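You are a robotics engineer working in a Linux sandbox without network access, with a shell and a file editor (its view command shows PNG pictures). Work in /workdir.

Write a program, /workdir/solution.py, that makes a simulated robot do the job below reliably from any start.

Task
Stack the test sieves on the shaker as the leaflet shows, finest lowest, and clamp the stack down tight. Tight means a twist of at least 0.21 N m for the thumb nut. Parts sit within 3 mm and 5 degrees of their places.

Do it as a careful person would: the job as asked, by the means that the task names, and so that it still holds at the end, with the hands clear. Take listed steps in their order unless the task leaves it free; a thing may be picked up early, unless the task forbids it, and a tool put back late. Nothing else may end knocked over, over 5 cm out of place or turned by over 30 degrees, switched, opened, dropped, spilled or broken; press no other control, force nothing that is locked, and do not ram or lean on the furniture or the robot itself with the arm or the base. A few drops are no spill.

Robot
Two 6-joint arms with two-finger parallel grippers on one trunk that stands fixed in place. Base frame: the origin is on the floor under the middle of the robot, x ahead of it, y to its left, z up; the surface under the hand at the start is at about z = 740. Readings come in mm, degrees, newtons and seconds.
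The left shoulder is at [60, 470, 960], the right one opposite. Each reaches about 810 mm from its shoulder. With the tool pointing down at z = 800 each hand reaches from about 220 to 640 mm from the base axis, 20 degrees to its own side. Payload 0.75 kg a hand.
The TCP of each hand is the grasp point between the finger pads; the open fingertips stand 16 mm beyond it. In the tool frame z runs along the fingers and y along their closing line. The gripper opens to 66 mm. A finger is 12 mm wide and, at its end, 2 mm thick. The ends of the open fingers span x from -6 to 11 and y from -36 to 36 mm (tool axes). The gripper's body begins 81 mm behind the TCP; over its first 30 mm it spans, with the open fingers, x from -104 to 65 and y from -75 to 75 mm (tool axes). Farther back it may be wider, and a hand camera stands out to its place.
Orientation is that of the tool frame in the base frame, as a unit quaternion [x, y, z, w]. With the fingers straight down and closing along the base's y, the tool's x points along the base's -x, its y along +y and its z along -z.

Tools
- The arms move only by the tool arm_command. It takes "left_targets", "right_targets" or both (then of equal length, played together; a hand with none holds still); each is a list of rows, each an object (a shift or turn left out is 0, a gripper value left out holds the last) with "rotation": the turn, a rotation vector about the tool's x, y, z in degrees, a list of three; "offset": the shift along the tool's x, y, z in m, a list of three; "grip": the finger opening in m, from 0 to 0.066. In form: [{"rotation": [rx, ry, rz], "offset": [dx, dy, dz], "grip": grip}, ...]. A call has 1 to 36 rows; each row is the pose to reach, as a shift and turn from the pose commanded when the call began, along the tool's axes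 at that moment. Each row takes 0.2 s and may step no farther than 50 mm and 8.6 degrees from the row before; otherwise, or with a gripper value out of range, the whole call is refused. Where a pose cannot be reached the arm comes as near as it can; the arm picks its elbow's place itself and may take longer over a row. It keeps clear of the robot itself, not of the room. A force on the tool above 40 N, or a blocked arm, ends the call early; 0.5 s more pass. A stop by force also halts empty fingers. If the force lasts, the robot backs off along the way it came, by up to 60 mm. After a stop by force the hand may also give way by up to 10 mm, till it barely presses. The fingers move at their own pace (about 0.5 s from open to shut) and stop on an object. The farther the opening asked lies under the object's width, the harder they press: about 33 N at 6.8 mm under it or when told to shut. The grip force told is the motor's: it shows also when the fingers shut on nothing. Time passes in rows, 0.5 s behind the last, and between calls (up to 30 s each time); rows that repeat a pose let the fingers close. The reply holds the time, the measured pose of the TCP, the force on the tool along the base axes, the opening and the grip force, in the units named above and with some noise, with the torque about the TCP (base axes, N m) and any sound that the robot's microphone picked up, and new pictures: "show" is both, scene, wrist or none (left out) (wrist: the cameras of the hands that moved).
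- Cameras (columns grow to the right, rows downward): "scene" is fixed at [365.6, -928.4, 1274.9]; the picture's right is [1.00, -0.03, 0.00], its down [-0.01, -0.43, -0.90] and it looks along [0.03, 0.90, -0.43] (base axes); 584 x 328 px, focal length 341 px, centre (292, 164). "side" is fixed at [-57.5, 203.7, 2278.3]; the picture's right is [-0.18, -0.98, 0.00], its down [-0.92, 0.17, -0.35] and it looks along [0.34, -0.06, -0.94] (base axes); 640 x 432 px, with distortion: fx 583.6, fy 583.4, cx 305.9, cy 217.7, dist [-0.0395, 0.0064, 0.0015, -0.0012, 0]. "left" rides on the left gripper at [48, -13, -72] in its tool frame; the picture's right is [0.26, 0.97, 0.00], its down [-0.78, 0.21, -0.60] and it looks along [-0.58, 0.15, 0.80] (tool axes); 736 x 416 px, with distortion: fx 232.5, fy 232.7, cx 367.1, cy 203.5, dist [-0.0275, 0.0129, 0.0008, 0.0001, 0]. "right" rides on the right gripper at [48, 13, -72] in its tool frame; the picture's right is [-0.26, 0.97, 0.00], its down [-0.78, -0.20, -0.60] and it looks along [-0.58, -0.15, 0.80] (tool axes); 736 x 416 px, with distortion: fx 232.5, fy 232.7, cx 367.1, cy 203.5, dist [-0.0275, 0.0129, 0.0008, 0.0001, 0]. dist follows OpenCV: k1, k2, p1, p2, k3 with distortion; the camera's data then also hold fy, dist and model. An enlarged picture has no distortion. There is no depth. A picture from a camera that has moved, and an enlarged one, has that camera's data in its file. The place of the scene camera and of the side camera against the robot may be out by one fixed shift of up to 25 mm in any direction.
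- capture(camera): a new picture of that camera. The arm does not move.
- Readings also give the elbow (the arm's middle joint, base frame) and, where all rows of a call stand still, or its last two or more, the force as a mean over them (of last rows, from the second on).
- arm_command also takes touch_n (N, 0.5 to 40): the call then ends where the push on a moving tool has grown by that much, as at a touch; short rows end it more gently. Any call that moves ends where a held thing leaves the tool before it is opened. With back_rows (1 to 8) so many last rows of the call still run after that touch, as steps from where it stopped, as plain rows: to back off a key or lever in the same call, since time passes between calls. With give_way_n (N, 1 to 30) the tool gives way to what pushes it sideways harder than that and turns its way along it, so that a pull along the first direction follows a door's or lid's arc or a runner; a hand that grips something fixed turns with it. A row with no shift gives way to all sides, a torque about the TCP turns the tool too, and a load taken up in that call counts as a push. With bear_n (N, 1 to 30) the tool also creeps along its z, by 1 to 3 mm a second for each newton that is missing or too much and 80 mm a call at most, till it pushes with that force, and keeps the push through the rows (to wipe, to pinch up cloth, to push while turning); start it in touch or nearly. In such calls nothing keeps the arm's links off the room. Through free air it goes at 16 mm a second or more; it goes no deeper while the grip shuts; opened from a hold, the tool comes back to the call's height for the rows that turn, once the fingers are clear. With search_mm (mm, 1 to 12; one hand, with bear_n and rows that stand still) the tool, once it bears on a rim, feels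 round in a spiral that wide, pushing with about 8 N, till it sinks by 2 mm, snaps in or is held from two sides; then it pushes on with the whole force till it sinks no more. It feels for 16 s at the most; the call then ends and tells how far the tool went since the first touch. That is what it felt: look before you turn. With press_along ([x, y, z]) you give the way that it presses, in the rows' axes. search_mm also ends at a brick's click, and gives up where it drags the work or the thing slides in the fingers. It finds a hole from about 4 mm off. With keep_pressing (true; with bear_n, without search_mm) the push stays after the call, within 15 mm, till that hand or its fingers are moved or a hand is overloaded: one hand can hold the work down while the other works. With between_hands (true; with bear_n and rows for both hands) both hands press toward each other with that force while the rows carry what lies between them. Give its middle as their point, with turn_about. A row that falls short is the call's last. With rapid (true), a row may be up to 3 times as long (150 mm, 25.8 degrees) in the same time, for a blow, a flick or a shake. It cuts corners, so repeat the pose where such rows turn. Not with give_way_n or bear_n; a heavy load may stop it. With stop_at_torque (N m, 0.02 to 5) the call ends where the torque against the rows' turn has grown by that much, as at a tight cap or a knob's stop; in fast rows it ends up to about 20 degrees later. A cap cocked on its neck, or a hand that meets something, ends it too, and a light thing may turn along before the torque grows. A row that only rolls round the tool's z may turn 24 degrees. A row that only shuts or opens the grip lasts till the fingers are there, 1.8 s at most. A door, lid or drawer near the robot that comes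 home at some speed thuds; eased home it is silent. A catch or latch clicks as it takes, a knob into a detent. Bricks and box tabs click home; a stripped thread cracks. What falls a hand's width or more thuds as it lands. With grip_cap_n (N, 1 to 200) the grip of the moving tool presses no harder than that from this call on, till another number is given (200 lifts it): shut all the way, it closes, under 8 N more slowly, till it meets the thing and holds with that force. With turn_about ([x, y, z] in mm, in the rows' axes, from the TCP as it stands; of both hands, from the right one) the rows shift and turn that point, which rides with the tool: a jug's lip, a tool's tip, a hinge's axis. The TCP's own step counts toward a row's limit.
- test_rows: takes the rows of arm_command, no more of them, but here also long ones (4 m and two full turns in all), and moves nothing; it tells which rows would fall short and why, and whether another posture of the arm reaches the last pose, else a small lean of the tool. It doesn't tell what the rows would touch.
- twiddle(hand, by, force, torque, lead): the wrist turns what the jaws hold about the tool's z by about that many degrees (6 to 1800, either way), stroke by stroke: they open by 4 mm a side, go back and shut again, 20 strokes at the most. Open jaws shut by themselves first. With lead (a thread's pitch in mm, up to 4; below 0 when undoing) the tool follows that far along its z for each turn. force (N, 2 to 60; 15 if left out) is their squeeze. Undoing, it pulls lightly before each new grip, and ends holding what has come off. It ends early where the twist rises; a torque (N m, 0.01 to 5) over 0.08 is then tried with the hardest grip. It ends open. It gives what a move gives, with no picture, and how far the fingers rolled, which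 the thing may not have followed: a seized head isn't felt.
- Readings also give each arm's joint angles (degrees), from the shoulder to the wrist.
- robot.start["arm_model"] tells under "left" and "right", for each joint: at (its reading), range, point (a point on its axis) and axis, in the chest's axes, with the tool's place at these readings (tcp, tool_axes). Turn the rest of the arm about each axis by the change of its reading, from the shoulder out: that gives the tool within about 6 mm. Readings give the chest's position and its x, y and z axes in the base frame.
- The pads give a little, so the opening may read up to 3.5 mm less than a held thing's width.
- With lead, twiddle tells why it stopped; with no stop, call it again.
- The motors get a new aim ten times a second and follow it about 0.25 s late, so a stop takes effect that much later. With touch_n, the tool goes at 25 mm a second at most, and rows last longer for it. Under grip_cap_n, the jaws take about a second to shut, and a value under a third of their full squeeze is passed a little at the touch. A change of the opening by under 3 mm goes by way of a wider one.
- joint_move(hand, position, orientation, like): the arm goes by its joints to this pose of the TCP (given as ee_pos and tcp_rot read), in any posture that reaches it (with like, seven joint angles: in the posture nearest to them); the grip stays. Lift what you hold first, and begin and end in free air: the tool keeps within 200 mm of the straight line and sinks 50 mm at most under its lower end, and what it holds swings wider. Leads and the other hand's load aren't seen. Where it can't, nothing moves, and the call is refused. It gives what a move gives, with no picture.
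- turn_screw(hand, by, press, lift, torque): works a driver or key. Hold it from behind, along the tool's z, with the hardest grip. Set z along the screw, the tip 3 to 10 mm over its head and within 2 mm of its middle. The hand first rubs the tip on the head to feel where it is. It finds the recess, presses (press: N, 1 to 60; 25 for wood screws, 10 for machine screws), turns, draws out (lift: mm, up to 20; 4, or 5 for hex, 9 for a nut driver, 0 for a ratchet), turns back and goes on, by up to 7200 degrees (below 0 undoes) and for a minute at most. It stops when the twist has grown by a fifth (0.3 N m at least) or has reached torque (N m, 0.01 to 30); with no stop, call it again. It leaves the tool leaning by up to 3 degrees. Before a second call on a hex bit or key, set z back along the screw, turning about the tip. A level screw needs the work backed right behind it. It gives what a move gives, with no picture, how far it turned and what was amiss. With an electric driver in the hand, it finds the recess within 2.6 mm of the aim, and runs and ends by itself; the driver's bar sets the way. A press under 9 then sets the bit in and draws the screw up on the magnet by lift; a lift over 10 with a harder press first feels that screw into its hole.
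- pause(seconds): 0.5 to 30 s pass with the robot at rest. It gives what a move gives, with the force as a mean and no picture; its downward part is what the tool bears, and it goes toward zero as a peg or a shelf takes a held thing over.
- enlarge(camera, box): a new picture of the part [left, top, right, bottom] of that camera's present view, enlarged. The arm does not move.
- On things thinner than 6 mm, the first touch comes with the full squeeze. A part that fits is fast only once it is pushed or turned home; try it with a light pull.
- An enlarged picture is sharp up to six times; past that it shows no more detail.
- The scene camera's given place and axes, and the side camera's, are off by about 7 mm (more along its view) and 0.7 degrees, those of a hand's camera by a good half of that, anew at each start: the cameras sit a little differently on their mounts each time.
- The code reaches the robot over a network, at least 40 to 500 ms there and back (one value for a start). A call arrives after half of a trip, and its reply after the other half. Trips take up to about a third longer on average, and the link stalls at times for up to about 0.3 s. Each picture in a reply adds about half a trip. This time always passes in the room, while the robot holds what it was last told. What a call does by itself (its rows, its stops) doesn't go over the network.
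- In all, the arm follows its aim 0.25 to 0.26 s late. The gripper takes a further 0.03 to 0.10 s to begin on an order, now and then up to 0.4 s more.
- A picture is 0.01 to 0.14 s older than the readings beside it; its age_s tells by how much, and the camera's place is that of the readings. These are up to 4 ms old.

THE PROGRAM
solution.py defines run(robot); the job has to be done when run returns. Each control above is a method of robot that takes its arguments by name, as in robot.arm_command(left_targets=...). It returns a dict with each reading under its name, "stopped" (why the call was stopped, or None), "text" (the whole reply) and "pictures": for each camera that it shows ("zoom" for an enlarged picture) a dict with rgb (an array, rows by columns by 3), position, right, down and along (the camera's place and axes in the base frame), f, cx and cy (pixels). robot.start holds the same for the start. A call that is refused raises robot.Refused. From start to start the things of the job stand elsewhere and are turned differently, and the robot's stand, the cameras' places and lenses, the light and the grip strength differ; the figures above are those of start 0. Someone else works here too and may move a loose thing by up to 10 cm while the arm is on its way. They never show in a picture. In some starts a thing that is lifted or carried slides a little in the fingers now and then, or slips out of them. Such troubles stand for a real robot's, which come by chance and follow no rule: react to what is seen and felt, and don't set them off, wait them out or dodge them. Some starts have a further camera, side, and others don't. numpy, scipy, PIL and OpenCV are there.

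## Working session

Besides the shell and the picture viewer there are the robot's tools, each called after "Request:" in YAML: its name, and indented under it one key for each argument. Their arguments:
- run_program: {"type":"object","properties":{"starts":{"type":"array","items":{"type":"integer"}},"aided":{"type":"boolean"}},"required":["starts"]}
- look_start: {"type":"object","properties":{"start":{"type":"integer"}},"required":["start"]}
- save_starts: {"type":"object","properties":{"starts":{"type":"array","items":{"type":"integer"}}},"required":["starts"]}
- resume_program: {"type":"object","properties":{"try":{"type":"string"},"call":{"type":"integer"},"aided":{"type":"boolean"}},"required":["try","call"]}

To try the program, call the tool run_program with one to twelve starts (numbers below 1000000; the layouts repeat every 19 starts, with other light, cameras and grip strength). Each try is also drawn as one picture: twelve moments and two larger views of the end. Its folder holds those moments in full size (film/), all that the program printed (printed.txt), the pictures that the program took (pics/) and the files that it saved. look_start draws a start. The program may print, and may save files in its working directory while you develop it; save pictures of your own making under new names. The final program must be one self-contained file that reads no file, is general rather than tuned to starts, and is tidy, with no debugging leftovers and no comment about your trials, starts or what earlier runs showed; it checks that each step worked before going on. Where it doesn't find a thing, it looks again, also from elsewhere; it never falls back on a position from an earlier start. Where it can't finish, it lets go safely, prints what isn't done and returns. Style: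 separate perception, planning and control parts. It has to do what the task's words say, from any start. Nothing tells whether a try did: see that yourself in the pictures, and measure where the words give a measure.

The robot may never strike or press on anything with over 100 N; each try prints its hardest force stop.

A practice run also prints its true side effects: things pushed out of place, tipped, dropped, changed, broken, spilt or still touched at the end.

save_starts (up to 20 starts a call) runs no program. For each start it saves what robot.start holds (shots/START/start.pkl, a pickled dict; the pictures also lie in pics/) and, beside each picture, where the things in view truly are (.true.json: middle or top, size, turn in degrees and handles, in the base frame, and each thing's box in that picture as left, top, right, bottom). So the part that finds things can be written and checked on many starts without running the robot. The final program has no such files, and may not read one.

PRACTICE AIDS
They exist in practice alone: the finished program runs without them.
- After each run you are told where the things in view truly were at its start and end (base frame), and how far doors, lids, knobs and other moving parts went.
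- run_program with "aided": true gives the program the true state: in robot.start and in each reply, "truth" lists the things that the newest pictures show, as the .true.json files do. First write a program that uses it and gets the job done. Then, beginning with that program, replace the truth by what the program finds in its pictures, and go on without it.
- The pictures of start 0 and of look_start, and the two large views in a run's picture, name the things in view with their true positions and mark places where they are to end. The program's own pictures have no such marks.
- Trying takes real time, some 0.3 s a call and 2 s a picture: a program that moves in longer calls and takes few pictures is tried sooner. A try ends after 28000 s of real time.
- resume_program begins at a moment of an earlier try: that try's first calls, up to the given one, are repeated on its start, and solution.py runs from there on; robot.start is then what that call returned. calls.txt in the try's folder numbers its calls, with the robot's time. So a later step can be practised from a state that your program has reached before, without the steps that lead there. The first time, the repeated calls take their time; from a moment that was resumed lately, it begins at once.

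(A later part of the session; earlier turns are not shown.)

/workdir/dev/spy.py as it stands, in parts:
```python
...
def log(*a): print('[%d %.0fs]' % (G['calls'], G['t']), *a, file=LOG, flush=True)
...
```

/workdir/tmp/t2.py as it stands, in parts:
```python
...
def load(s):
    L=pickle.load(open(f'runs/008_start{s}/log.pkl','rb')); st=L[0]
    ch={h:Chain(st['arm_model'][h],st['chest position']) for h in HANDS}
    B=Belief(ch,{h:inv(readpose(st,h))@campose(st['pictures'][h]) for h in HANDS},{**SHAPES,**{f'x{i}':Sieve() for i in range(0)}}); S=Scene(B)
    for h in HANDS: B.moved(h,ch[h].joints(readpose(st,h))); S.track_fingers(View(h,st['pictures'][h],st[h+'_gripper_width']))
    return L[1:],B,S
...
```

Request:
run_program:
  starts: [1,3,4,5,7,8,9,10,13,15,16,18]

```text
start 1: the program ran to its end; ended at 1203 s after 601 calls; force stops 1, the hardest at 53 N; side effects: none; picture: runs/028_start1/film.png
truly, at the start (base frame, mm): catch pan middle [561.0, 424.0, 752.0], turned -82.0 degrees; test sieve middle [433.0, -159.0, 752.0], turned -3.0 degrees; test sieve middle [402.0, 238.0, 752.0], turned -73.0 degrees; test sieve middle [536.0, -298.0, 752.0], turned -116.0 degrees; test sieve middle [589.0, 242.0, 752.0], turned 178.0 degrees; test sieve middle [331.0, -304.0, 752.0], turned -87.0 degrees; test sieve middle [419.0, 382.0, 752.0], turned 171.0 degrees; test sieve middle [639.0, -103.0, 752.0], turned 55.0 degrees; sieve cover middle [459.0, 537.0, 753.0], turned 42.0 degrees; clamp yoke middle [464.0, -491.0, 747.0], turned -19.0 degrees; thumb nut middle [372.0, -10.0, 749.0], turned -112.0 degrees; thumb nut middle [348.0, 107.0, 749.0], turned -180.0 degrees
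truly, at the end (base frame, mm): catch pan middle [491.0, 40.0, 798.0], turned -2.0 degrees; test sieve middle [491.0, 39.0, 816.0], turned -87.0 degrees; test sieve middle [492.0, 39.0, 834.0], turned 90.0 degrees; test sieve middle [491.0, 39.0, 852.0], turned -89.0 degrees; test sieve middle [491.0, 39.0, 870.0], turned 91.0 degrees; test sieve middle [491.0, 39.0, 887.0], turned 91.0 degrees; test sieve middle [490.0, 39.0, 905.0], turned -80.0 degrees; test sieve middle [491.0, 39.0, 923.0], turned 106.0 degrees; sieve cover middle [490.0, 39.0, 943.0], turned -59.0 degrees; clamp yoke middle [490.0, 39.0, 965.0], turned 90.0 degrees; thumb nut middle [490.0, -38.0, 981.0], turned -108.0 degrees; thumb nut middle [490.0, 118.0, 981.0], turned 156.0 degrees

start 3: the program ran to its end; ended at 1246 s after 826 calls; force stops 0; side effects: none; picture: runs/028_start3/film.png
truly, at the start (base frame, mm): catch pan middle [501.0, 372.0, 752.0], turned 35.0 degrees; test sieve middle [379.0, -148.0, 752.0], turned 30.0 degrees; test sieve middle [349.0, 175.0, 752.0], turned 37.0 degrees; test sieve middle [698.0, -174.0, 752.0], turned -161.0 degrees; test sieve middle [607.0, 190.0, 752.0], turned -119.0 degrees; test sieve middle [413.0, -315.0, 752.0], turned -46.0 degrees; test sieve middle [340.0, 414.0, 752.0], turned -72.0 degrees; test sieve middle [536.0, -167.0, 752.0], turned 149.0 degrees; sieve cover middle [462.0, 505.0, 753.0], turned 129.0 degrees; clamp yoke middle [588.0, -385.0, 747.0], turned 24.0 degrees; thumb nut middle [331.0, -47.0, 749.0], turned 71.0 degrees; thumb nut middle [354.0, 50.0, 749.0], turned 173.0 degrees
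truly, at the end (base frame, mm): catch pan middle [491.0, 40.0, 798.0], turned 140.0 degrees; test sieve middle [490.0, 40.0, 816.0], turned 90.0 degrees; test sieve middle [490.0, 39.0, 834.0], turned 91.0 degrees; test sieve middle [491.0, 39.0, 852.0], turned 103.0 degrees; test sieve middle [492.0, 38.0, 870.0], turned -93.0 degrees; test sieve middle [492.0, 38.0, 887.0], turned -91.0 degrees; test sieve middle [493.0, 38.0, 905.0], turned 18.0 degrees; test sieve middle [492.0, 37.0, 923.0], turned 88.0 degrees; sieve cover middle [492.0, 37.0, 943.0], turned 9.0 degrees; clamp yoke middle [491.0, 39.0, 965.0], turned 90.0 degrees; thumb nut middle [490.0, -38.0, 981.0], turned 61.0 degrees; thumb nut middle [490.0, 118.0, 981.0], turned 124.0 degrees

start 4: the program ran to its end; ended at 1109 s after 567 calls; force stops 0; side effects: none; picture: runs/028_start4/film.png
truly, at the start (base frame, mm): catch pan middle [573.0, 351.0, 752.0], turned 81.0 degrees; test sieve middle [291.0, 99.0, 752.0], turned -125.0 degrees; test sieve middle [343.0, 441.0, 752.0], turned 53.0 degrees; test sieve middle [373.0, -80.0, 752.0], turned 95.0 degrees; test sieve middle [586.0, 241.0, 752.0], turned -23.0 degrees; test sieve middle [445.0, -310.0, 752.0], turned 90.0 degrees; test sieve middle [445.0, 251.0, 752.0], turned -116.0 degrees; test sieve middle [636.0, -135.0, 752.0], turned -128.0 degrees; sieve cover middle [528.0, 486.0, 753.0], turned 72.0 degrees; clamp yoke middle [423.0, -469.0, 747.0], turned 35.0 degrees; thumb nut middle [323.0, 194.0, 749.0], turned -132.0 degrees; thumb nut middle [482.0, -159.0, 749.0], turned 89.0 degrees
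truly, at the end (base frame, mm): catch pan middle [491.0, 39.0, 798.0], turned 144.0 degrees; test sieve middle [491.0, 39.0, 816.0], turned 116.0 degrees; test sieve middle [490.0, 38.0, 834.0], turned 146.0 degrees; test sieve middle [490.0, 39.0, 852.0], turned 89.0 degrees; test sieve middle [490.0, 39.0, 870.0], turned -94.0 degrees; test sieve middle [490.0, 39.0, 887.0], turned -91.0 degrees; test sieve middle [491.0, 40.0, 905.0], turned -90.0 degrees; test sieve middle [491.0, 39.0, 923.0], turned -95.0 degrees; sieve cover middle [491.0, 39.0, 943.0], turned 15.0 degrees; clamp yoke middle [490.0, 39.0, 965.0], turned 89.0 degrees; thumb nut middle [490.0, 118.0, 981.0], turned 171.0 degrees; thumb nut middle [490.0, -38.0, 981.0], turned 48.0 degrees

start 5: the program ran to its end; ended at 902 s after 517 calls; force stops 0; side effects: sieve yoke is still touched; picture: runs/028_start5/film.png
truly, at the start (base frame, mm): catch pan middle [514.0, 487.0, 752.0], turned 2.0 degrees; test sieve middle [341.0, 112.0, 752.0], turned 70.0 degrees; test sieve middle [465.0, 353.0, 752.0], turned -162.0 degrees; test sieve middle [356.0, -337.0, 752.0], turned -61.0 degrees; test sieve middle [351.0, 299.0, 752.0], turned -160.0 degrees; test sieve middle [345.0, -157.0, 752.0], turned -78.0 degrees; test sieve middle [373.0, 520.0, 752.0], turned 130.0 degrees; test sieve middle [603.0, -6.0, 752.0], turned 171.0 degrees; sieve cover middle [574.0, 613.0, 753.0], turned 66.0 degrees; clamp yoke middle [545.0, -204.0, 747.0], turned -41.0 degrees; thumb nut middle [604.0, 296.0, 749.0], turned 76.0 degrees; thumb nut middle [397.0, -59.0, 749.0], turned 170.0 degrees
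truly, at the end (base frame, mm): catch pan middle [491.0, 140.0, 798.0], turned -90.0 degrees; test sieve middle [491.0, 140.0, 816.0], turned 39.0 degrees; test sieve middle [491.0, 140.0, 834.0], turned 91.0 degrees; test sieve middle [490.0, 139.0, 852.0], turned -90.0 degrees; test sieve middle [490.0, 139.0, 870.0], turned -92.0 degrees; test sieve middle [490.0, 139.0, 887.0], turned -87.0 degrees; test sieve middle [490.0, 139.0, 905.0], turned 69.0 degrees; test sieve middle [490.0, 140.0, 923.0], turned 92.0 degrees; sieve cover middle [490.0, 140.0, 943.0], turned 6.0 degrees; clamp yoke middle [319.0, -428.0, 1072.0], turned 0.0 degrees; thumb nut middle [604.0, 296.0, 749.0], turned 76.0 degrees; thumb nut middle [397.0, -59.0, 749.0], turned 170.0 degrees
 tool_down(-self.SIDE[hand] * (15 - 30 * attempt) * DEG, lean * DEG), 4)
    ~~~~~~~^^^^^^^^^^^^^^^^^^^^^^^^^^^^^^^^^^^^^^^^^^^^^^^^^^^^^^^^^^^^^^^^^^^^^^^^^^^^^^^^^^^^^^^^^^^^^^^^^^^^^^^^^^^^^^^^^^^^^^^^
  File "solution.py", line 1396, in go
    self.travel(self.arms[hand], goal, opening)
    ~~~~~~~~~~~^^^^^^^^^^^^^^^^^^^^^^^^^^^^^^^^
  File "solution.py", line 1402, in travel
    path = self.planner.route(arm.hand, goal, max(opening or 0, arm.opening), arm.load)
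  File "solution.py", line 1131, in route
    raise Trouble("a pose is out of reach")
<run_path>.Trouble: a pose is out of reach

start 7: the program ran to its end; ended at 1080 s after 647 calls; force stops 0; side effects: none; picture: runs/028_start7/film.png
truly, at the start (base frame, mm): catch pan middle [547.0, 415.0, 752.0], turned 109.0 degrees; test sieve middle [304.0, -15.0, 752.0], turned -114.0 degrees; test sieve middle [387.0, 238.0, 752.0], turned 159.0 degrees; test sieve middle [622.0, -201.0, 752.0], turned -137.0 degrees; test sieve middle [586.0, 271.0, 752.0], turned 30.0 degrees; test sieve middle [318.0, -232.0, 752.0], turned 5.0 degrees; test sieve middle [342.0, 499.0, 752.0], turned -119.0 degrees; test sieve middle [617.0, -76.0, 752.0], turned 106.0 degrees; sieve cover middle [513.0, 531.0, 753.0], turned 80.0 degrees; clamp yoke middle [447.0, -384.0, 747.0], turned -16.0 degrees; thumb nut middle [419.0, -62.0, 749.0], turned 155.0 degrees; thumb nut middle [399.0, -210.0, 749.0], turned -137.0 degrees
truly, at the end (base frame, mm): catch pan middle [490.0, 90.0, 798.0], turned 15.0 degrees; test sieve middle [491.0, 89.0, 816.0], turned -116.0 degrees; test sieve middle [491.0, 89.0, 834.0], turned -91.0 degrees; test sieve middle [492.0, 88.0, 852.0], turned -94.0 degrees; test sieve middle [493.0, 88.0, 870.0], turned 90.0 degrees; test sieve middle [492.0, 88.0, 887.0], turned 87.0 degrees; test sieve middle [492.0, 88.0, 905.0], turned 90.0 degrees; test sieve middle [492.0, 88.0, 923.0], turned 96.0 degrees; sieve cover middle [491.0, 88.0, 943.0], turned 20.0 degrees; clamp yoke middle [490.0, 90.0, 965.0], turned 90.0 degrees; thumb nut middle [490.0, 168.0, 981.0], turned 132.0 degrees; thumb nut middle [490.0,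 12.0, 981.0], turned 155.0 degrees

start 8: the program ran to its end; ended at 1160 s after 632 calls; force stops 0; side effects: none; picture: runs/028_start8/film.png
truly, at the start (base frame, mm): catch pan middle [411.0, 390.0, 752.0], turned 22.0 degrees; test sieve middle [418.0, -134.0, 752.0], turned 87.0 degrees; test sieve middle [329.0, 213.0, 752.0], turned 1.0 degrees; test sieve middle [584.0, -280.0, 752.0], turned -99.0 degrees; test sieve middle [484.0, 263.0, 752.0], turned 71.0 degrees; test sieve middle [318.0, -268.0, 752.0], turned -178.0 degrees; test sieve middle [337.0, 82.0, 752.0], turned 104.0 degrees; test sieve middle [564.0, -158.0, 752.0], turned -69.0 degrees; sieve cover middle [561.0, 401.0, 753.0], turned 13.0 degrees; clamp yoke middle [395.0, -382.0, 747.0], turned 22.0 degrees; thumb nut middle [362.0, -54.0, 749.0], turned 23.0 degrees; thumb nut middle [308.0, -188.0, 749.0], turned 132.0 degrees
truly, at the end (base frame, mm): catch pan middle [490.0, 40.0, 798.0], turned 131.0 degrees; test sieve middle [491.0, 40.0, 816.0], turned 90.0 degrees; test sieve middle [490.0, 40.0, 834.0], turned 90.0 degrees; test sieve middle [490.0, 39.0, 852.0], turned -91.0 degrees; test sieve middle [490.0, 39.0, 870.0], turned 87.0 degrees; test sieve middle [490.0, 39.0, 887.0], turned -88.0 degrees; test sieve middle [490.0, 39.0, 905.0], turned 91.0 degrees; test sieve middle [490.0, 40.0, 923.0], turned -85.0 degrees; sieve cover middle [491.0, 39.0, 943.0], turned -17.0 degrees; clamp yoke middle [490.0, 39.0, 965.0], turned 90.0 degrees; thumb nut middle [490.0, 118.0, 981.0], turned -17.0 degrees; thumb nut middle [490.0, -38.0, 981.0], turned 48.0 degrees

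start 9: the program ran to its end; ended at 1209 s after 714 calls; force stops 0; side effects: none; picture: runs/028_start9/film.png
truly, at the start (base frame, mm): catch pan middle [490.0, 422.0, 752.0], turned 13.0 degrees; test sieve middle [412.0, -94.0, 752.0], turned -10.0 degrees; test sieve middle [334.0, 219.0, 752.0], turned 173.0 degrees; test sieve middle [513.0, -415.0, 752.0], turned -51.0 degrees; test sieve middle [520.0, 300.0, 752.0], turned 34.0 degrees; test sieve middle [630.0, -256.0, 752.0], turned -102.0 degrees; test sieve middle [359.0, 406.0, 752.0], turned -151.0 degrees; test sieve middle [597.0, -88.0, 752.0], turned -9.0 degrees; sieve cover middle [535.0, 568.0, 753.0], turned 93.0 degrees; clamp yoke middle [340.0, -369.0, 747.0], turned 65.0 degrees; thumb nut middle [340.0, 14.0, 749.0], turned -59.0 degrees; thumb nut middle [311.0, 134.0, 749.0], turned -84.0 degrees
truly, at the end (base frame, mm): catch pan middle [490.0, 89.0, 798.0], turned -63.0 degrees; test sieve middle [490.0, 89.0, 816.0], turned -88.0 degrees; test sieve middle [490.0, 89.0, 834.0], turned 141.0 degrees; test sieve middle [490.0, 89.0, 852.0], turned -93.0 degrees; test sieve middle [489.0, 89.0, 870.0], turned -91.0 degrees; test sieve middle [489.0, 88.0, 887.0], turned 87.0 degrees; test sieve middle [489.0, 88.0, 905.0], turned 91.0 degrees; test sieve middle [489.0, 87.0, 923.0], turned 90.0 degrees; sieve cover middle [489.0, 87.0, 943.0], turned 48.0 degrees; clamp yoke middle [490.0, 89.0, 965.0], turned 90.0 degrees; thumb nut middle [490.0, 12.0, 981.0], turned -112.0 degrees; thumb nut middle [490.0, 168.0, 981.0], turned -91.0 degrees

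start 10: the program ran to its end; ended at 1335 s after 702 calls; force stops 0; side effects: none; picture: runs/028_start10/film.png
truly, at the start (base frame, mm): catch pan middle [644.0, 410.0, 752.0], turned 136.0 degrees; test sieve middle [450.0, -28.0, 752.0], turned 115.0 degrees; test sieve middle [409.0, 328.0, 752.0], turned -160.0 degrees; test sieve middle [703.0, -299.0, 752.0], turned 156.0 degrees; test sieve middle [523.0, 417.0, 752.0], turned -179.0 degrees; test sieve middle [421.0, -162.0, 752.0], turned -101.0 degrees; test sieve middle [480.0, 529.0, 752.0], turned -164.0 degrees; test sieve middle [607.0, -106.0, 752.0], turned -157.0 degrees; sieve cover middle [635.0, 580.0, 753.0], turned 161.0 degrees; clamp yoke middle [519.0, -386.0, 747.0], turned -23.0 degrees; thumb nut middle [480.0, 171.0, 749.0], turned -104.0 degrees; thumb nut middle [437.0, 110.0, 749.0], turned 9.0 degrees
truly, at the end (base frame, mm): catch pan middle [590.0, 140.0, 798.0], turned 121.0 degrees; test sieve middle [591.0, 140.0, 816.0], turned 90.0 degrees; test sieve middle [590.0, 140.0, 834.0], turned -90.0 degrees; test sieve middle [590.0, 140.0, 852.0], turned -87.0 degrees; test sieve middle [590.0, 140.0, 870.0], turned 89.0 degrees; test sieve middle [589.0, 140.0, 887.0], turned -86.0 degrees; test sieve middle [590.0, 139.0, 905.0], turned 90.0 degrees; test sieve middle [590.0, 140.0, 923.0], turned -89.0 degrees; sieve cover middle [590.0, 139.0, 943.0], turned 117.0 degrees; clamp yoke middle [590.0, 139.0, 965.0], turned -90.0 degrees; thumb nut middle [590.0, 218.0, 981.0], turned -159.0 degrees; thumb nut middle [590.0, 62.0, 981.0], turned -55.0 degrees

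start 13: the program ran to its end; ended at 1213 s after 734 calls; force stops 0; side effects: none; picture: runs/028_start13/film.png
truly, at the start (base frame, mm): catch pan middle [552.0, 404.0, 752.0], turned 80.0 degrees; test sieve middle [420.0, -133.0, 752.0], turned -69.0 degrees; test sieve middle [381.0, 109.0, 752.0], turned -68.0 degrees; test sieve middle [626.0, -301.0, 752.0], turned 4.0 degrees; test sieve middle [626.0, 210.0, 752.0], turned 103.0 degrees; test sieve middle [465.0, -261.0, 752.0], turned -82.0 degrees; test sieve middle [354.0, 283.0, 752.0], turned 7.0 degrees; test sieve middle [720.0, -169.0, 752.0], turned -128.0 degrees; sieve cover middle [416.0, 455.0, 753.0], turned 93.0 degrees; clamp yoke middle [391.0, -442.0, 747.0], turned -97.0 degrees; thumb nut middle [527.0, 292.0, 749.0], turned 180.0 degrees; thumb nut middle [362.0, -47.0, 749.0], turned -100.0 degrees
truly, at the end (base frame, mm): catch pan middle [540.0, 40.0, 798.0], turned 7.0 degrees; test sieve middle [540.0, 40.0, 816.0], turned -22.0 degrees; test sieve middle [540.0, 40.0, 834.0], turned -91.0 degrees; test sieve middle [539.0, 39.0, 852.0], turned 87.0 degrees; test sieve middle [540.0, 39.0, 870.0], turned 89.0 degrees; test sieve middle [540.0, 39.0, 887.0], turned -98.0 degrees; test sieve middle [539.0, 38.0, 905.0], turned -92.0 degrees; test sieve middle [540.0, 38.0, 923.0], turned -95.0 degrees; sieve cover middle [540.0, 38.0, 943.0], turned 91.0 degrees; clamp yoke middle [539.0, 39.0, 965.0], turned -90.0 degrees; thumb nut middle [540.0, 118.0, 981.0], turned 172.0 degrees; thumb nut middle [540.0, -38.0, 981.0], turned -92.0 degrees

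start 15: the program ran to its end; ended at 1170 s after 702 calls; force stops 0; side effects: none; picture: runs/028_start15/film.png
truly, at the start (base frame, mm): catch pan middle [598.0, 448.0, 752.0], turned -92.0 degrees; test sieve middle [382.0, 156.0, 752.0], turned 10.0 degrees; test sieve middle [391.0, 22.0, 752.0], turned -29.0 degrees; test sieve middle [458.0, -104.0, 752.0], turned -110.0 degrees; test sieve middle [666.0, 270.0, 752.0], turned -115.0 degrees; test sieve middle [387.0, -219.0, 752.0], turned 165.0 degrees; test sieve middle [449.0, 394.0, 752.0], turned -96.0 degrees; test sieve middle [644.0, -52.0, 752.0], turned 83.0 degrees; sieve cover middle [432.0, 520.0, 753.0], turned 168.0 degrees; clamp yoke middle [559.0, -302.0, 747.0], turned -179.0 degrees; thumb nut middle [351.0, 280.0, 749.0], turned -171.0 degrees; thumb nut middle [531.0, 289.0, 749.0], turned 178.0 degrees
truly, at the end (base frame, mm): catch pan middle [541.0, 90.0, 798.0], turned -47.0 degrees; test sieve middle [541.0, 90.0, 816.0], turned 92.0 degrees; test sieve middle [542.0, 91.0, 834.0], turned 91.0 degrees; test sieve middle [541.0, 90.0, 852.0], turned -86.0 degrees; test sieve middle [540.0, 90.0, 870.0], turned -90.0 degrees; test sieve middle [540.0, 90.0, 887.0], turned -91.0 degrees; test sieve middle [540.0, 90.0, 905.0], turned 89.0 degrees; test sieve middle [539.0, 90.0, 923.0], turned 98.0 degrees; sieve cover middle [540.0, 90.0, 943.0], turned 33.0 degrees; clamp yoke middle [540.0, 89.0, 965.0], turned -90.0 degrees; thumb nut middle [540.0, 12.0, 981.0], turned 95.0 degrees; thumb nut middle [540.0, 168.0, 981.0], turned 154.0 degrees

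start 16: the program ran to its end; ended at 1038 s after 654 calls; force stops 0; side effects: none; picture: runs/028_start16/film.png
truly, at the start (base frame, mm): catch pan middle [526.0, 218.0, 752.0], turned -141.0 degrees; test sieve middle [425.0, -151.0, 752.0], turned -128.0 degrees; test sieve middle [351.0, 199.0, 752.0], turned 80.0 degrees; test sieve middle [488.0, -268.0, 752.0], turned -101.0 degrees; test sieve middle [543.0, 466.0, 752.0], turned 17.0 degrees; test sieve middle [367.0, -290.0, 752.0], turned -83.0 degrees; test sieve middle [329.0, 399.0, 752.0], turned 20.0 degrees; test sieve middle [654.0, -149.0, 752.0], turned 140.0 degrees; sieve cover middle [436.0, 445.0, 753.0], turned 1.0 degrees; clamp yoke middle [595.0, -366.0, 747.0], turned 97.0 degrees; thumb nut middle [328.0, 71.0, 749.0], turned -153.0 degrees; thumb nut middle [333.0, 11.0, 749.0], turned -30.0 degrees
truly, at the end (base frame, mm): catch pan middle [490.0, 40.0, 798.0], turned -79.0 degrees; test sieve middle [489.0, 40.0, 816.0], turned -98.0 degrees; test sieve middle [490.0, 39.0, 834.0], turned -146.0 degrees; test sieve middle [490.0, 38.0, 852.0], turned -93.0 degrees; test sieve middle [489.0, 38.0, 870.0], turned 90.0 degrees; test sieve middle [490.0, 38.0, 887.0], turned -90.0 degrees; test sieve middle [489.0, 38.0, 905.0], turned -76.0 degrees; test sieve middle [489.0, 39.0, 923.0], turned 92.0 degrees; sieve cover middle [490.0, 39.0, 943.0], turned -59.0 degrees; clamp yoke middle [595.0, -366.0, 747.0], turned 97.0 degrees; thumb nut middle [328.0, 71.0, 749.0], turned -153.0 degrees; thumb nut middle [333.0, 11.0, 749.0], turned -30.0 degrees
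 tool_down(-self.SIDE[hand] * (15 - 30 * attempt) * DEG, lean * DEG), 4)
    ~~~~~~~^^^^^^^^^^^^^^^^^^^^^^^^^^^^^^^^^^^^^^^^^^^^^^^^^^^^^^^^^^^^^^^^^^^^^^^^^^^^^^^^^^^^^^^^^^^^^^^^^^^^^^^^^^^^^^^^^^^^^^^^
  File "solution.py", line 1396, in go
    self.travel(self.arms[hand], goal, opening)
    ~~~~~~~~~~~^^^^^^^^^^^^^^^^^^^^^^^^^^^^^^^^
  File "solution.py", line 1402, in travel
    path = self.planner.route(arm.hand, goal, max(opening or 0, arm.opening), arm.load)
  File "solution.py", line 1131, in route
    raise Trouble("a pose is out of reach")
<run_path>.Trouble: a pose is out of reach

start 18: the program ran to its end; ended at 1024 s after 611 calls; force stops 0; side effects: none; picture: runs/028_start18/film.png
truly, at the start (base frame, mm): catch pan middle [477.0, 316.0, 752.0], turned -119.0 degrees; test sieve middle [393.0, -102.0, 752.0], turned 134.0 degrees; test sieve middle [394.0, 195.0, 752.0], turned -25.0 degrees; test sieve middle [638.0, -221.0, 752.0], turned 57.0 degrees; test sieve middle [629.0, 249.0, 752.0], turned -88.0 degrees; test sieve middle [481.0, -247.0, 752.0], turned -73.0 degrees; test sieve middle [362.0, 388.0, 752.0], turned 96.0 degrees; test sieve middle [517.0, -128.0, 752.0], turned 27.0 degrees; sieve cover middle [524.0, 487.0, 753.0], turned 44.0 degrees; clamp yoke middle [607.0, -403.0, 747.0], turned -179.0 degrees; thumb nut middle [420.0, 5.0, 749.0], turned -109.0 degrees; thumb nut middle [362.0, 41.0, 749.0], turned 159.0 degrees
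truly, at the end (base frame, mm): catch pan middle [541.0, 40.0, 798.0], turned 165.0 degrees; test sieve middle [541.0, 39.0, 816.0], turned 86.0 degrees; test sieve middle [542.0, 39.0, 834.0], turned -91.0 degrees; test sieve middle [542.0, 39.0, 852.0], turned 89.0 degrees; test sieve middle [543.0, 39.0, 870.0], turned -90.0 degrees; test sieve middle [544.0, 38.0, 887.0], turned -92.0 degrees; test sieve middle [544.0, 38.0, 905.0], turned -90.0 degrees; test sieve middle [545.0, 39.0, 923.0], turned 90.0 degrees; sieve cover middle [546.0, 39.0, 943.0], turned -62.0 degrees; clamp yoke middle [540.0, 40.0, 965.0], turned 90.0 degrees; thumb nut middle [540.0, -38.0, 981.0], turned -85.0 degrees; thumb nut middle [540.0, 118.0, 981.0], turned -179.0 degrees
```

```bash
cd /workdir/runs; for s in 1 3 4 5 7 8 9 10 13 15 16 18; do echo "== $s"; grep -E "TROUBLE|REFUSED|REPLY|TWIST|END|Error" 028_start$s/log.txt | grep -v "torque grew" | cut -c1-150 | head -12; done
```

```text
== 1
[217 400s]    REPLY arm_command None ["right hand out of reach, approached as far as the arm can: row 14 (row 14: the arm would meet the robot's body;
[218 400s] REFUSED joint_move it found no way there; nothing moved
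[219 403s]    REPLY arm_command None ["right hand out of reach, approached as far as the arm can: row 1 (row 1: the arm would meet the robot's body; s
[219 403s] REFUSED joint_move it found no way there; nothing moved
[220 404s]    REPLY arm_command None ["right hand out of reach, approached as far as the arm can: row 1 (row 1: the arm would meet the robot's body; s
[220 404s] REFUSED joint_move it found no way there; nothing moved
[221 406s]    REPLY arm_command None ["right hand out of reach, approached as far as the arm can: row 1 (row 1: the arm would meet the robot's body; s
[280 510s]    REPLY joint_move stopped (right hand): the force on the tool passed its limit at 53 N (the readings are from after the stop); the comman
[280 510s] TROUBLE Stopped('the right arm stopped: stopped (right hand): the force on the tool passed its limit at 53 N (the readings are from after t
[281 511s]    REPLY joint_move None ['stops so far: 1, the hardest at 53 N']
[282 516s]    REPLY arm_command None ['stops so far: 1, the hardest at 53 N']
[284 518s]    REPLY joint_move None ['stops so far: 1, the hardest at 53 N']
== 3
[45 75s] TROUBLE Trouble('the pan does not sit in its place')
[427 574s] TROUBLE Trouble('the yoke does not go in')
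[640 925s]  TWIST 0.45999999999999996
[711 996s] TROUBLE Trouble('the first nut does not go in')
[823 1240s]  TWIST 0.55
[826 1246s] END cpu 126
== 4
[71 142s] TROUBLE Trouble('the blue is not where it was')
[454 840s]  TWIST 0.48
[564 1103s]  TWIST 0.51
[567 1109s] END cpu 98
== 5
[100 164s] TROUBLE Trouble('the green is not where it was')
[319 495s] TROUBLE Trouble('the yoke is not in the hand')
[349 558s] TROUBLE Trouble('a pose is out of reach')
[377 615s] TROUBLE Trouble('a pose is out of reach')
[405 673s] TROUBLE Trouble('a pose is out of reach')
[433 730s] TROUBLE Trouble('a pose is out of reach')
[461 788s] TROUBLE Trouble('a pose is out of reach')
[489 845s] TROUBLE Trouble('a pose is out of reach')
[517 902s] TROUBLE Trouble('a pose is out of reach')
[517 902s] END cpu 235
== 7
[502 781s]  TWIST 0.51
[644 1073s]  TWIST 0.43000000000000005
[647 1080s] END cpu 106
== 8
[516 866s]  TWIST 0.5700000000000001
[629 1154s]  TWIST 0.55
[632 1160s] END cpu 117
== 9
[104 161s] TROUBLE Trouble('the blue does not sit in its place')
[161 251s] TROUBLE Trouble('the yellow is not where it was')
[570 922s]  TWIST 0.42000000000000004
[711 1202s]  TWIST 0.43
[714 1209s] END cpu 111
== 10
[571 1028s]  TWIST 0.45999999999999996
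[699 1328s]  TWIST 0.47
[702 1335s] END cpu 105
== 13
[311 442s] TROUBLE Trouble('the black does not sit in its place')
[371 522s]    REPLY arm_command stopped in row 8 (right hand): the held thing left the tool; the commanded pose is now the measured one ['stopped in r
[371 522s] TROUBLE Stopped('the right arm stopped: stopped in row 8 (right hand): the held thing left the tool; the commanded pose is now the measured
[593 933s]  TWIST 0.52
[731 1206s]  TWIST 0.42999999999999994
[734 1213s] END cpu 124
== 15
[586 906s]  TWIST 0.42000000000000004
[699 1164s]  TWIST 0.49
[702 1170s] END cpu 101
== 16
[274 401s] TROUBLE Trouble('the red is not where it was')
[312 465s]    REPLY arm_command None ["right hand out of reach, approached as far as the arm can: row 18 (row 18: the arm would meet the robot's body;
[313 465s] REFUSED joint_move it found no way there; nothing moved
[314 467s]    REPLY arm_command None ["right hand out of reach, approached as far as the arm can: row 1 (row 1: the arm would meet the robot's body; s
[314 467s] REFUSED joint_move it found no way there; nothing moved
[315 468s]    REPLY arm_command None ["right hand out of reach, approached as far as the arm can: row 1 (row 1: the arm would meet the robot's body; s
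[315 468s] REFUSED joint_move it found no way there; nothing moved
[316 469s]    REPLY arm_command None ["right hand out of reach, approached as far as the arm can: row 1 (row 1: the arm would meet the robot's body; s
[368 551s]    REPLY arm_command None ['right hand out of reach, approached as far as the arm can: row 1 (row 1: joint 5 at its end (1 is at the should
[369 551s] REFUSED joint_move it found no way there; nothing moved
[370 556s] REFUSED joint_move it found no way there; nothing moved
[372 557s] REFUSED joint_move it found no way there; nothing moved
== 18
[24 52s] TROUBLE Trouble('the pan is not where it was')
[480 760s]  TWIST 0.56
[608 1018s]  TWIST 0.4700000000000001
[611 1024s] END cpu 97
```

```bash
cd /workdir/runs; grep -nE "MOVE|release|rests|sink" 028_start18/log.txt | cut -c1-150 | head -60
```

```text
47:[20 43s] MOVE pan  left twist 90 lean 28 spin 300 turn -75 cost 2.8 None 0.7s
56:[24 52s] MOVE pan  left twist 90 lean 28 spin 300 turn -75 cost 2.8 None 0.5s
63:[30 60s]   sink 16.7 [ 1.25  0.97 -0.09  0.18 -0.04  0.1 ] F [0.   1.   3.1  0.   0.04 0.01] w 19.5
79:[49 82s]   sink 11.7 [-0.29  0.71 -1.96  0.02 -0.02  0.06] F [0.8  1.6  5.   0.17 0.23 0.01] w 1.5
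80:[49 82s]  release pan [ 0.73 -0.38 -0.04 -0.02  0.07 -0.06]
83:[52 84s]  rests True [ 0.2  -0.11  0.23  0.15  0.04  0.  ]
85:[52 84s] MOVE purple label right twist -90 lean 35 spin 181 turn -46 cost 5.7 None 0.0s
94:[61 100s]   sink 18.0 [0.45 0.74 0.55 0.05 0.02 0.14] F [0.9  1.1  4.2  0.   0.08 0.  ] w 20.2
108:[72 114s]   sink 12.1 [-1.2  -0.39 -2.06 -0.16  0.09 -0.05] F [ 1.1   1.4   3.1  -0.07  0.07 -0.05] w 1.8
109:[72 114s]  release purple [ 1.24  0.96  0.06 -0.   -0.01  0.2 ]
112:[75 116s]  rests True [ 0.7  -0.28  0.21  0.01 -0.26 -0.  ]
114:[75 116s] MOVE blue label left twist 90 lean 28 spin 306 turn -66 cost 2.9 None 0.0s
122:[82 130s]   sink 17.8 [ 1.26  0.21  0.32  0.17 -0.04  0.19] F [ 0.4  -0.7   3.    0.03  0.05  0.  ] w 19.5
140:[97 147s]   sink 11.9 [ 0.35  2.08 -1.64  0.31  0.02  0.41] F [ 0.5  -0.6   4.2   0.17  0.15  0.02] w 1.7
141:[97 147s]  release blue [-0.74 -2.14 -0.36 -0.32  0.02 -0.41]
144:[100 149s]  rests True [-0.29 -1.06  0.18 -0.03 -0.27 -0.  ]
149:[103 159s] MOVE green label right twist -90 lean 35 spin 462 turn 33 cost 5.3 None 0.0s
158:[113 168s]   sink 18.0 [ 1.8   1.69  1.77  0.35 -0.44  0.  ] F [-3.3  -2.8   4.7  -0.1   0.11 -0.05] w 20.5
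173:[122 183s]   sink 9.6 [-0.9  -0.18 -1.85 -0.23  0.06 -0.06] F [ 1.    0.7   4.3  -0.06  0.05 -0.06] w 1.8
174:[122 183s]  release green [-0.43 -0.46 -0.15  0.13 -0.18  0.29]
177:[125 185s]  rests True [-1.43  1.03  0.43  0.14  0.12 -0.  ]
179:[125 185s] MOVE yellow label left twist 90 lean 21 spin 226 turn -1 cost 2.5 None 0.0s
188:[134 201s]   sink 17.2 [ 0.56  0.46  0.49  0.04 -0.28 -0.5 ] F [ 1.5  -0.1   2.3   0.06  0.12  0.02] w 19.9
209:[146 218s]   sink 10.4 [-0.28  0.6  -1.77  0.28  0.06  0.12] F [ 6.1  -4.5   6.7   0.19  0.17 -0.04] w 1.6
210:[146 218s]  release yellow [ 0.15 -1.05 -0.23 -0.08 -0.24  0.02]
213:[149 220s]  rests True [ 0.34 -0.54  0.09 -0.16 -0.23 -0.  ]
215:[149 220s] MOVE orange label right twist -90 lean 42 spin 152 turn -17 cost 5.4 None 0.0s
224:[158 236s]   sink 17.0 [ 1.86  0.92  0.98  0.02 -0.25  0.16] F [-1.1  -0.7   3.7  -0.08  0.   -0.05] w 20.0
240:[169 250s]   sink 12.5 [-1.21  0.24 -1.91 -0.04  0.1   0.03] F [ 0.3   1.8   2.5  -0.1   0.1  -0.04] w 2.2
241:[169 250s]  release orange [ 1.28  0.26 -0.09  0.18 -0.44 -0.05]
244:[172 253s]  rests True [ 1.35 -1.19  0.16 -0.04 -0.22  0.  ]
249:[175 261s] MOVE red label left twist -90 lean -20 spin 382 turn 173 cost 2.5 None 0.0s
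256:[181 268s]   sink 17.6 [ 0.07  1.34 -1.36  0.23 -0.3  -0.09] F [ 1.1   0.    3.2  -0.03  0.06 -0.03] w 19.9
280:[200 292s]   sink 12.7 [-0.29  1.38 -2.07  0.32  0.19  0.11] F [ 5.3  -4.2   6.4   0.03  0.14  0.1 ] w 2.1
281:[200 292s]  release red [-0.26  1.88  0.07 -0.17  0.52  0.16]
284:[203 295s]  rests True [-1.03  0.79 -0.11  0.12  0.72 -0.03]
286:[203 295s] MOVE black label right twist 90 lean 0 spin 236 turn 64 cost 4.4 [352.47 -44.99] 5.4s
295:[212 316s]   sink 18.6 [-0.26  0.11 -0.32 -0.1   0.04  0.02] F [ 1.    1.5   2.   -0.08  0.06 -0.02] w 20.4
302:[220 326s]   sink 10.4 [-0.7  -0.09 -2.22 -0.03  0.12  0.01] F [-0.2  -0.1   6.3  -0.15  0.09 -0.03] w 1.5
303:[220 326s]  release black [-0.    0.   -0.28 -0.27 -0.1  -0.  ]
306:[223 329s]  rests True [ 0.84  0.38  0.    0.01 -0.    0.  ]
307:[223 329s] MOVE black label left twist 90 lean 28 spin 225 turn -0 cost 2.8 None 0.1s
316:[232 344s]   sink 17.4 [ 1.51 -0.09  1.46 -0.05 -0.15  0.22] F [ 1.    0.2   2.1   0.12  0.05 -0.06] w 19.9
333:[245 358s]   sink 11.7 [-0.7   1.21 -1.42  0.21  0.14  0.02] F [ 7.4  -6.    8.5   0.28  0.15 -0.02] w 1.2
334:[245 358s]  release black [-0.65  1.64 -0.58 -0.    0.28 -0.05]
337:[248 361s]  rests True [-0.85 -0.98 -0.04  0.14  0.22 -0.  ]
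339:[248 361s] MOVE cover  left twist 0 lean 30 spin 45 turn -105 cost 3.0 None 0.2s
346:[254 371s]   sink 17.9 [ 1.01  1.55  0.43  0.15 -0.02  0.1 ] F [ 1.1   0.2   2.8   0.04  0.09 -0.02] w 44.3
363:[267 390s]   sink 10.7 [-0.21  1.43 -1.74  0.02  0.11  0.17] F [ 4.1  -2.5   5.7   0.05  0.17  0.04] w 23.0
364:[267 390s]  release cover [ 1.81  0.61 -0.26 -0.08  0.06 -0.22]
367:[270 393s]  rests True [ 0.23  1.29 -0.18  0.34 -0.17 -0.01]
369:[270 393s] MOVE yoke  right twist 0 lean 8 spin 1 turn -31 cost 11.1 [352.53 -79.25] 2.1s
377:[277 407s]   sink 17.6 [ 0.08  0.41  0.3  -0.13 -0.09 -0.07] F [ 0.5   1.2   3.1  -0.04  0.06 -0.02] w 44.2
384:[285 417s]   sink 10.7 [-0.86  0.01 -2.21 -0.1   0.04 -0.11] F [-2.   -1.    6.9  -0.04  0.   -0.09] w 23.3
385:[285 417s]  release yoke [ 0.   -0.   -0.29  0.02  0.18 -0.  ]
388:[288 420s]  rests True [ 0.88  0.12 -0.02  0.   -0.   -0.09]
389:[288 420s] MOVE yoke  left twist 0 lean -46 spin 150 turn -60 cost 9.4 None 0.0s
397:[296 436s]   sink 15.5 [ 2.1  -2.02 -0.24 -0.43 -0.1  -0.  ] F [-4.7  10.    8.9   0.04  0.03 -0.07] w 43.7
423:[310 463s]   sink 31.2 [ 0.35  0.7  -2.82  0.02  0.26  0.33] F [ 4.9  -1.1   4.2   0.34  0.05  0.  ] w 23.3
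424:[310 463s]  release yoke [ 0.27 -0.66  0.82  0.04 -0.01 -0.42]
```

```bash
cd /workdir/runs; ls 028_start18 | grep -vE "^[os][0-9]{3}" ; cat /workdir/dev/snap.py /workdir/dev/ov.py /workdir/dev/lib.py; cat > /workdir/tmp/q1.py <<'E'
import pickle,sys,numpy as np
from numpy.linalg import inv
np.set_printoptions(precision=1,suppress=True,linewidth=200)
for f in sys.argv[1:]:
    S=pickle.load(open(f+'/mark_end.pkl','rb'));B=S['bodies'];sh=B['shaker']['pose']
    print(f[-12:],' '.join('%s'%(inv(sh)@B[n]['pose'])[:2,3] for n in ("pan", "purple", "blue", "green", "yellow", "orange", "red", "black","cover","yoke") if B[n]['pose'] is not None))
E
python /workdir/tmp/q1.py 028_start{1,3,4,7,8,9,10,13,15,18}
```

```text
calls.txt
film
film.png
log.txt
mark_end.pkl
mark_screw343.pkl
mark_screw511.pkl
mark_stack100.pkl
mark_stack125.pkl
mark_stack149.pkl
mark_stack172.pkl
mark_stack20.pkl
mark_stack203.pkl
mark_stack24.pkl
mark_stack248.pkl
mark_stack270.pkl
mark_stack313.pkl
mark_stack481.pkl
mark_stack52.pkl
mark_stack75.pkl
moves.pkl
pics
printed.txt
solution.py
start.pkl
"""loads a saved look"""
from lib import *
class FakeChain(Chain):
    def __init__(s,d): s.__dict__.update(d)
def belief_of(S):
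    B=Belief({h:FakeChain(S['chains'][h]) for h in HANDS},S['mounts'],SHAPES); B.errors=S['errors']; B.postures=S['postures']; B.cov=S['cov']; B.openings=S.get('openings',{h:S['arms'][h]['opening'] for h in HANDS})
    for n,d in S['bodies'].items(): B.bodies[n].__dict__.update(d)
    return B
def snap(f,n):
    d=pickle.load(open(f'/workdir/runs/{f}/s{n:03d}.pkl','rb')); B=belief_of(d['state'])
    v=View(d['hand'],dict(rgb=cv2.imdecode(d['png'],1),f=d['f'][0],fy=d['f'][1],cx=d['c'][0]+.5,cy=d['c'][1]+.5,dist=d['dist']),d['opening'])
    return v,B,d
def sixs(T): s=to_step(T); return np.r_[s[:3],s[3:]/DEG]
"""ov.py folder n n n: sheet of overlays -> tmp/a.png"""
import sys,cv2,numpy as np
f=sys.argv[1]; L=[cv2.imread(f'/workdir/runs/{f}/o{int(n):03d}.jpg') for n in sys.argv[2:]]
L=[cv2.resize(i,(736,416)) for i in L]
if len(L)%2 and len(L)>1: L.append(L[0]*0)
cv2.imwrite('/workdir/tmp/a.png',np.vstack([np.hstack(L[i:i+2]) for i in range(0,len(L),2)]))
"""loads the source modules into one namespace for offline work"""
import glob,pickle,json,sys
def source(upto='z'):
    return ''.join(open(f).read() for f in sorted(glob.glob('/workdir/src/*.py')) if f.split('/')[-1][0]<=upto)
exec(compile(source(),'src','exec'),globals())
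np.set_printoptions(precision=2,suppress=True,linewidth=200)
def campose(p):
    T=np.eye(4); T[:3,:3]=Rotation.from_matrix(np.c_[p['right'],p['down'],p['along']]).as_matrix(); T[:3,3]=p['position']; return T
def readpose(r,h):
    T=np.eye(4); T[:3,:3]=Rotation.from_quat(r[h+'_tcp_rot']).as_matrix(); T[:3,3]=r[h+'_ee_pos']; return T
def truth(s):
    T={}
    for f in glob.glob(f'/workdir/shots/{s%19}/pics/*.true.json'):
        for t in json.load(open(f))['things']: T[(t['name'],tuple(t['centre']))]=t
    return list(T.values())
def overlay(view,items,sc=1,gamma=.7):
    im=cv2.resize(((view.rgb[:,:,::-1]/255.)**gamma*255).astype(np.uint8),None,fx=sc,fy=sc,interpolation=cv2.INTER_CUBIC)
    for P,col in items:
        for u in (view.project(P)+.5)*sc-.5:
            if abs(u).max()<1e4:
                x,y=int(round(u[0])),int(round(u[1]))
                if sc>1: cv2.circle(im,(x,y),1,col,-1)
                else: cv2.rectangle(im,(x,y),(x+1,y),col,-1)
    return im
def sheet(L,n,name='/workdir/tmp/a.png'):
    h=max(i.shape[0] for i in L); w=max(i.shape[1] for i in L)
    L=[cv2.copyMakeBorder(i,0,h-i.shape[0],0,w-i.shape[1],0) for i in L]
    while len(L)%n: L.append(L[0]*0)
    cv2.imwrite(name,np.vstack([np.hstack(L[i:i+n]) for i in range(0,len(L),n)]))
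028_start1 [ 0.4 -0.2] [ 0.3 -0.1] [ 0.7 -0.9] [ 1.3 -0.3] [ 1.1 -0.4] [ 0.2 -0.4] [ 0.3 -0.5] [ 0.6 -0.4] [ 0.3 -0.6] [ 0.5 -0.1]
028_start3 [ 0.2 -0.5] [0.7 0.9] [-0.   0.2] [ 0.2 -0.1] [-0.2 -0.2] [ 1.  -0.4] [ 0.7 -1.2] [ 1.7 -1.7] [ 2.  -2.9] [ 1.1 -0.4]
028_start4 [ 0.1 -0.2] [ 0.4 -1. ] [ 0.5 -1.5] [ 0.1 -1.8] [-0.4 -1.2] [ 0.2 -0.3] [ 0.5 -0.6] [ 0.8 -0. ] [ 0.6 -0.8] [ 0.3 -0.2]
028_start7 [0.2 0.5] [-0.2  0.2] [-0.  -0.2] [ 0.2 -0.4] [-0.6  0.4] [ 2.2 -1.9] [ 2. -2.] [ 1.5 -2.2] [ 1.3 -1.8] [0.8 0.3]
028_start8 [ 0.1 -0.3] [ 0.4 -0.5] [ 0.1 -0.3] [ 0.2 -0.6] [-0.4 -0.3] [-0.4 -0.8] [-0.3 -0.6] [ 0.  -0.4] [ 0.6 -0.3] [ 0.  -0.2]
028_start9 [ 0.  -0.7] [ 0.6 -0.1] [-0.9 -0.7] [ 1.5 -1.5] [ 0.8 -1.4] [-0.5 -1.6] [-0.9 -2.1] [-0.6 -2.6] [-1.1 -2.5] [ 0.3 -0.4]
028_start10 [0.2 0.2] [0.3 0. ] [0.8 0. ] [0.3 0.2] [-0.1  0.3] [-0.4 -0.2] [-0.3 -0.6] [ 0.2 -0.3] [-0.1 -0.8] [ 1.  -0.4]
028_start13 [ 0.3 -0.1] [0.5 0.4] [-0.1 -0.1] [-0.1 -0.6] [-0.5 -0.4] [-0.5 -0.7] [-0.5 -1. ] [-0.1 -1.3] [ 0.2 -1.2] [-0.3 -0. ]
028_start15 [ 0.  -0.7] [ 0.6 -0.2] [ 0.7 -0.1] [1.5 0.6] [ 0.8 -0.3] [-0.3 -0. ] [-0.3 -0.5] [-0.5 -0.4] [-0.4 -0.1] [ 0.1 -0.5]
028_start18 [ 0.2 -0.3] [ 0.8 -0.6] [ 0.5 -1.2] [ 1.4 -1.5] [ 1.3 -1.6] [ 2.2 -2. ] [ 2.8 -2. ] [ 3.1 -1.3] [ 4.5 -1.6] [-0.2  0.1]
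```

```bash
cd /workdir; python -c "
import json;d=json.load(open('tmp/truth18.json'));print(str(d)[:700])"; head -c 600 runs/028_start18/calls.txt; cat > tmp/q2.py <<'E'
import re,glob,sys,pickle,numpy as np
np.set_printoptions(precision=2,suppress=True,linewidth=200)
rows=[]
for f in sorted(glob.glob('/workdir/runs/028_start*')):
    S=pickle.load(open(f+'/mark_end.pkl','rb'));sh=S['bodies']['shaker']['pose'][:2,3]
    mode=None
    for l in open(f+'/log.txt'):
        m=re.search(r'MOVE (\w+).* (left|right) twist (\S+) lean (\S+) spin (\S+) turn (\S+)',l)
        if m: name,hand,tw,lean,spin,turn=m.groups(); mode='pick'
        if ' insert' in l: mode='insert'
        if 'set_down' in l: mode='down'
        m=re.search(r'sink (\S+) \[(.*?)\]',l)
        if m and mode=='insert' and float(m.group(1))>6 and name not in('yoke','first','second'):
            v=-np.array(m.group(2).split(),float); r=sh-np.array([60,470 if hand=='left' else -470]); r/=np.linalg.norm(r); t=np.array([-r[1],r[0]])
            rows.append((hand=='left',float(lean),v[:2]@r,v[:2]@t,v[2],float(m.group(1))))
R=np.array(rows)
for h in (1,0):
    a=R[R[:,0]==h]; print(h,len(a),a.mean(0),a.std(0))
for lo,hi in((-50,-1),(0,10),(11,22),(23,36),(37,50)):
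    a=R[(R[:,1]>=lo)&(R[:,1]<=hi)]; print(lo,hi,len(a),a.mean(0),a.std(0))
E
python tmp/q2.py
```

```text
[{'name': 'catch pan', 'centre': [477.0, 316.0, 752.0], 'size': [77.0, 77.0, 24.0], 'yaw': -119.0, 'tilt': 0, 'foot_top_z': [740.0, 764.0], 'box': [405, 262, 442, 295]}, {'name': 'test sieve', 'centre': [393.0, -102.0, 752.0], 'size': [77.0, 77.0, 24.0], 'yaw': 134.0, 'tilt': 0, 'foot_top_z': [740.0, 764.0], 'box': [252, 188, 283, 215]}, {'name': 'test sieve', 'centre': [394.0, 195.0, 752.0], 'size': [77.0, 77.0, 24.0], 'yaw': -25.0, 'tilt': 0, 'foot_top_z': [740.0, 764.0], 'box': [364, 221, 398, 251]}, {'name': 'test sieve', 'centre': [638.0, -221.0, 752.0], 'size': [77.0, 77.0, 24.0], 'yaw': 57.0, 'tilt': 0, 'foot_top_z': [740.0, 764.0], 'box': [155, 242, 192, 273]}, {'name': 'test sieve',
1 1.1 s joint_move
2 4.2 s arm_command
3 5.0 s joint_move
4 7.5 s arm_command
5 7.7 s enlarge
6 13.8 s arm_command
7 14.0 s enlarge
8 21.0 s arm_command
9 21.1 s enlarge
10 25.1 s arm_command
11 25.2 s enlarge
12 28.9 s arm_command
13 31.1 s arm_command
14 31.2 s enlarge
15 35.2 s arm_command
16 35.4 s enlarge
17 40.3 s arm_command
18 40.5 s enlarge
19 42.9 s arm_command
20 43.1 s enlarge
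21 48.7 s arm_command
22 52.5 s arm_command
23 52.7 s enlarge
24 53.2 s capture
25 56.9 s arm_command
26 57.0 s enlarge
27 58.1 s joint_move
28 59.0 s joint_move
29 59.2 s enlarge
30 60.2 s joint_move
31 61.31 98 [ 1.    5.93  0.56 -0.4   2.08 11.21] [ 0.   14.8   0.69  0.5   1.31  0.67]
0 16 [ 0.   27.94  0.68 -0.7   1.94 11.23] [ 0.   24.45  0.26  0.31  0.52  0.66]
-50 -1 31 [  0.94 -13.06   0.63  -0.39   2.73  11.41] [0.25 7.59 0.8  0.59 1.64 0.72]
0 10 26 [ 1.    1.15  0.25 -0.41  1.93 11.23] [0.   2.71 0.5  0.28 1.01 0.6 ]
11 22 27 [ 1.   16.3   0.67 -0.35  1.77 10.93] [0.   3.11 0.71 0.4  1.13 0.6 ]
23 36 24 [ 0.67 29.38  0.72 -0.59  1.6  11.27] [0.47 4.01 0.39 0.59 0.42 0.63]
37 50 6 [ 0.   43.    0.6  -0.67  2.19 11.2 ] [0.   2.24 0.31 0.41 0.52 0.59]
```

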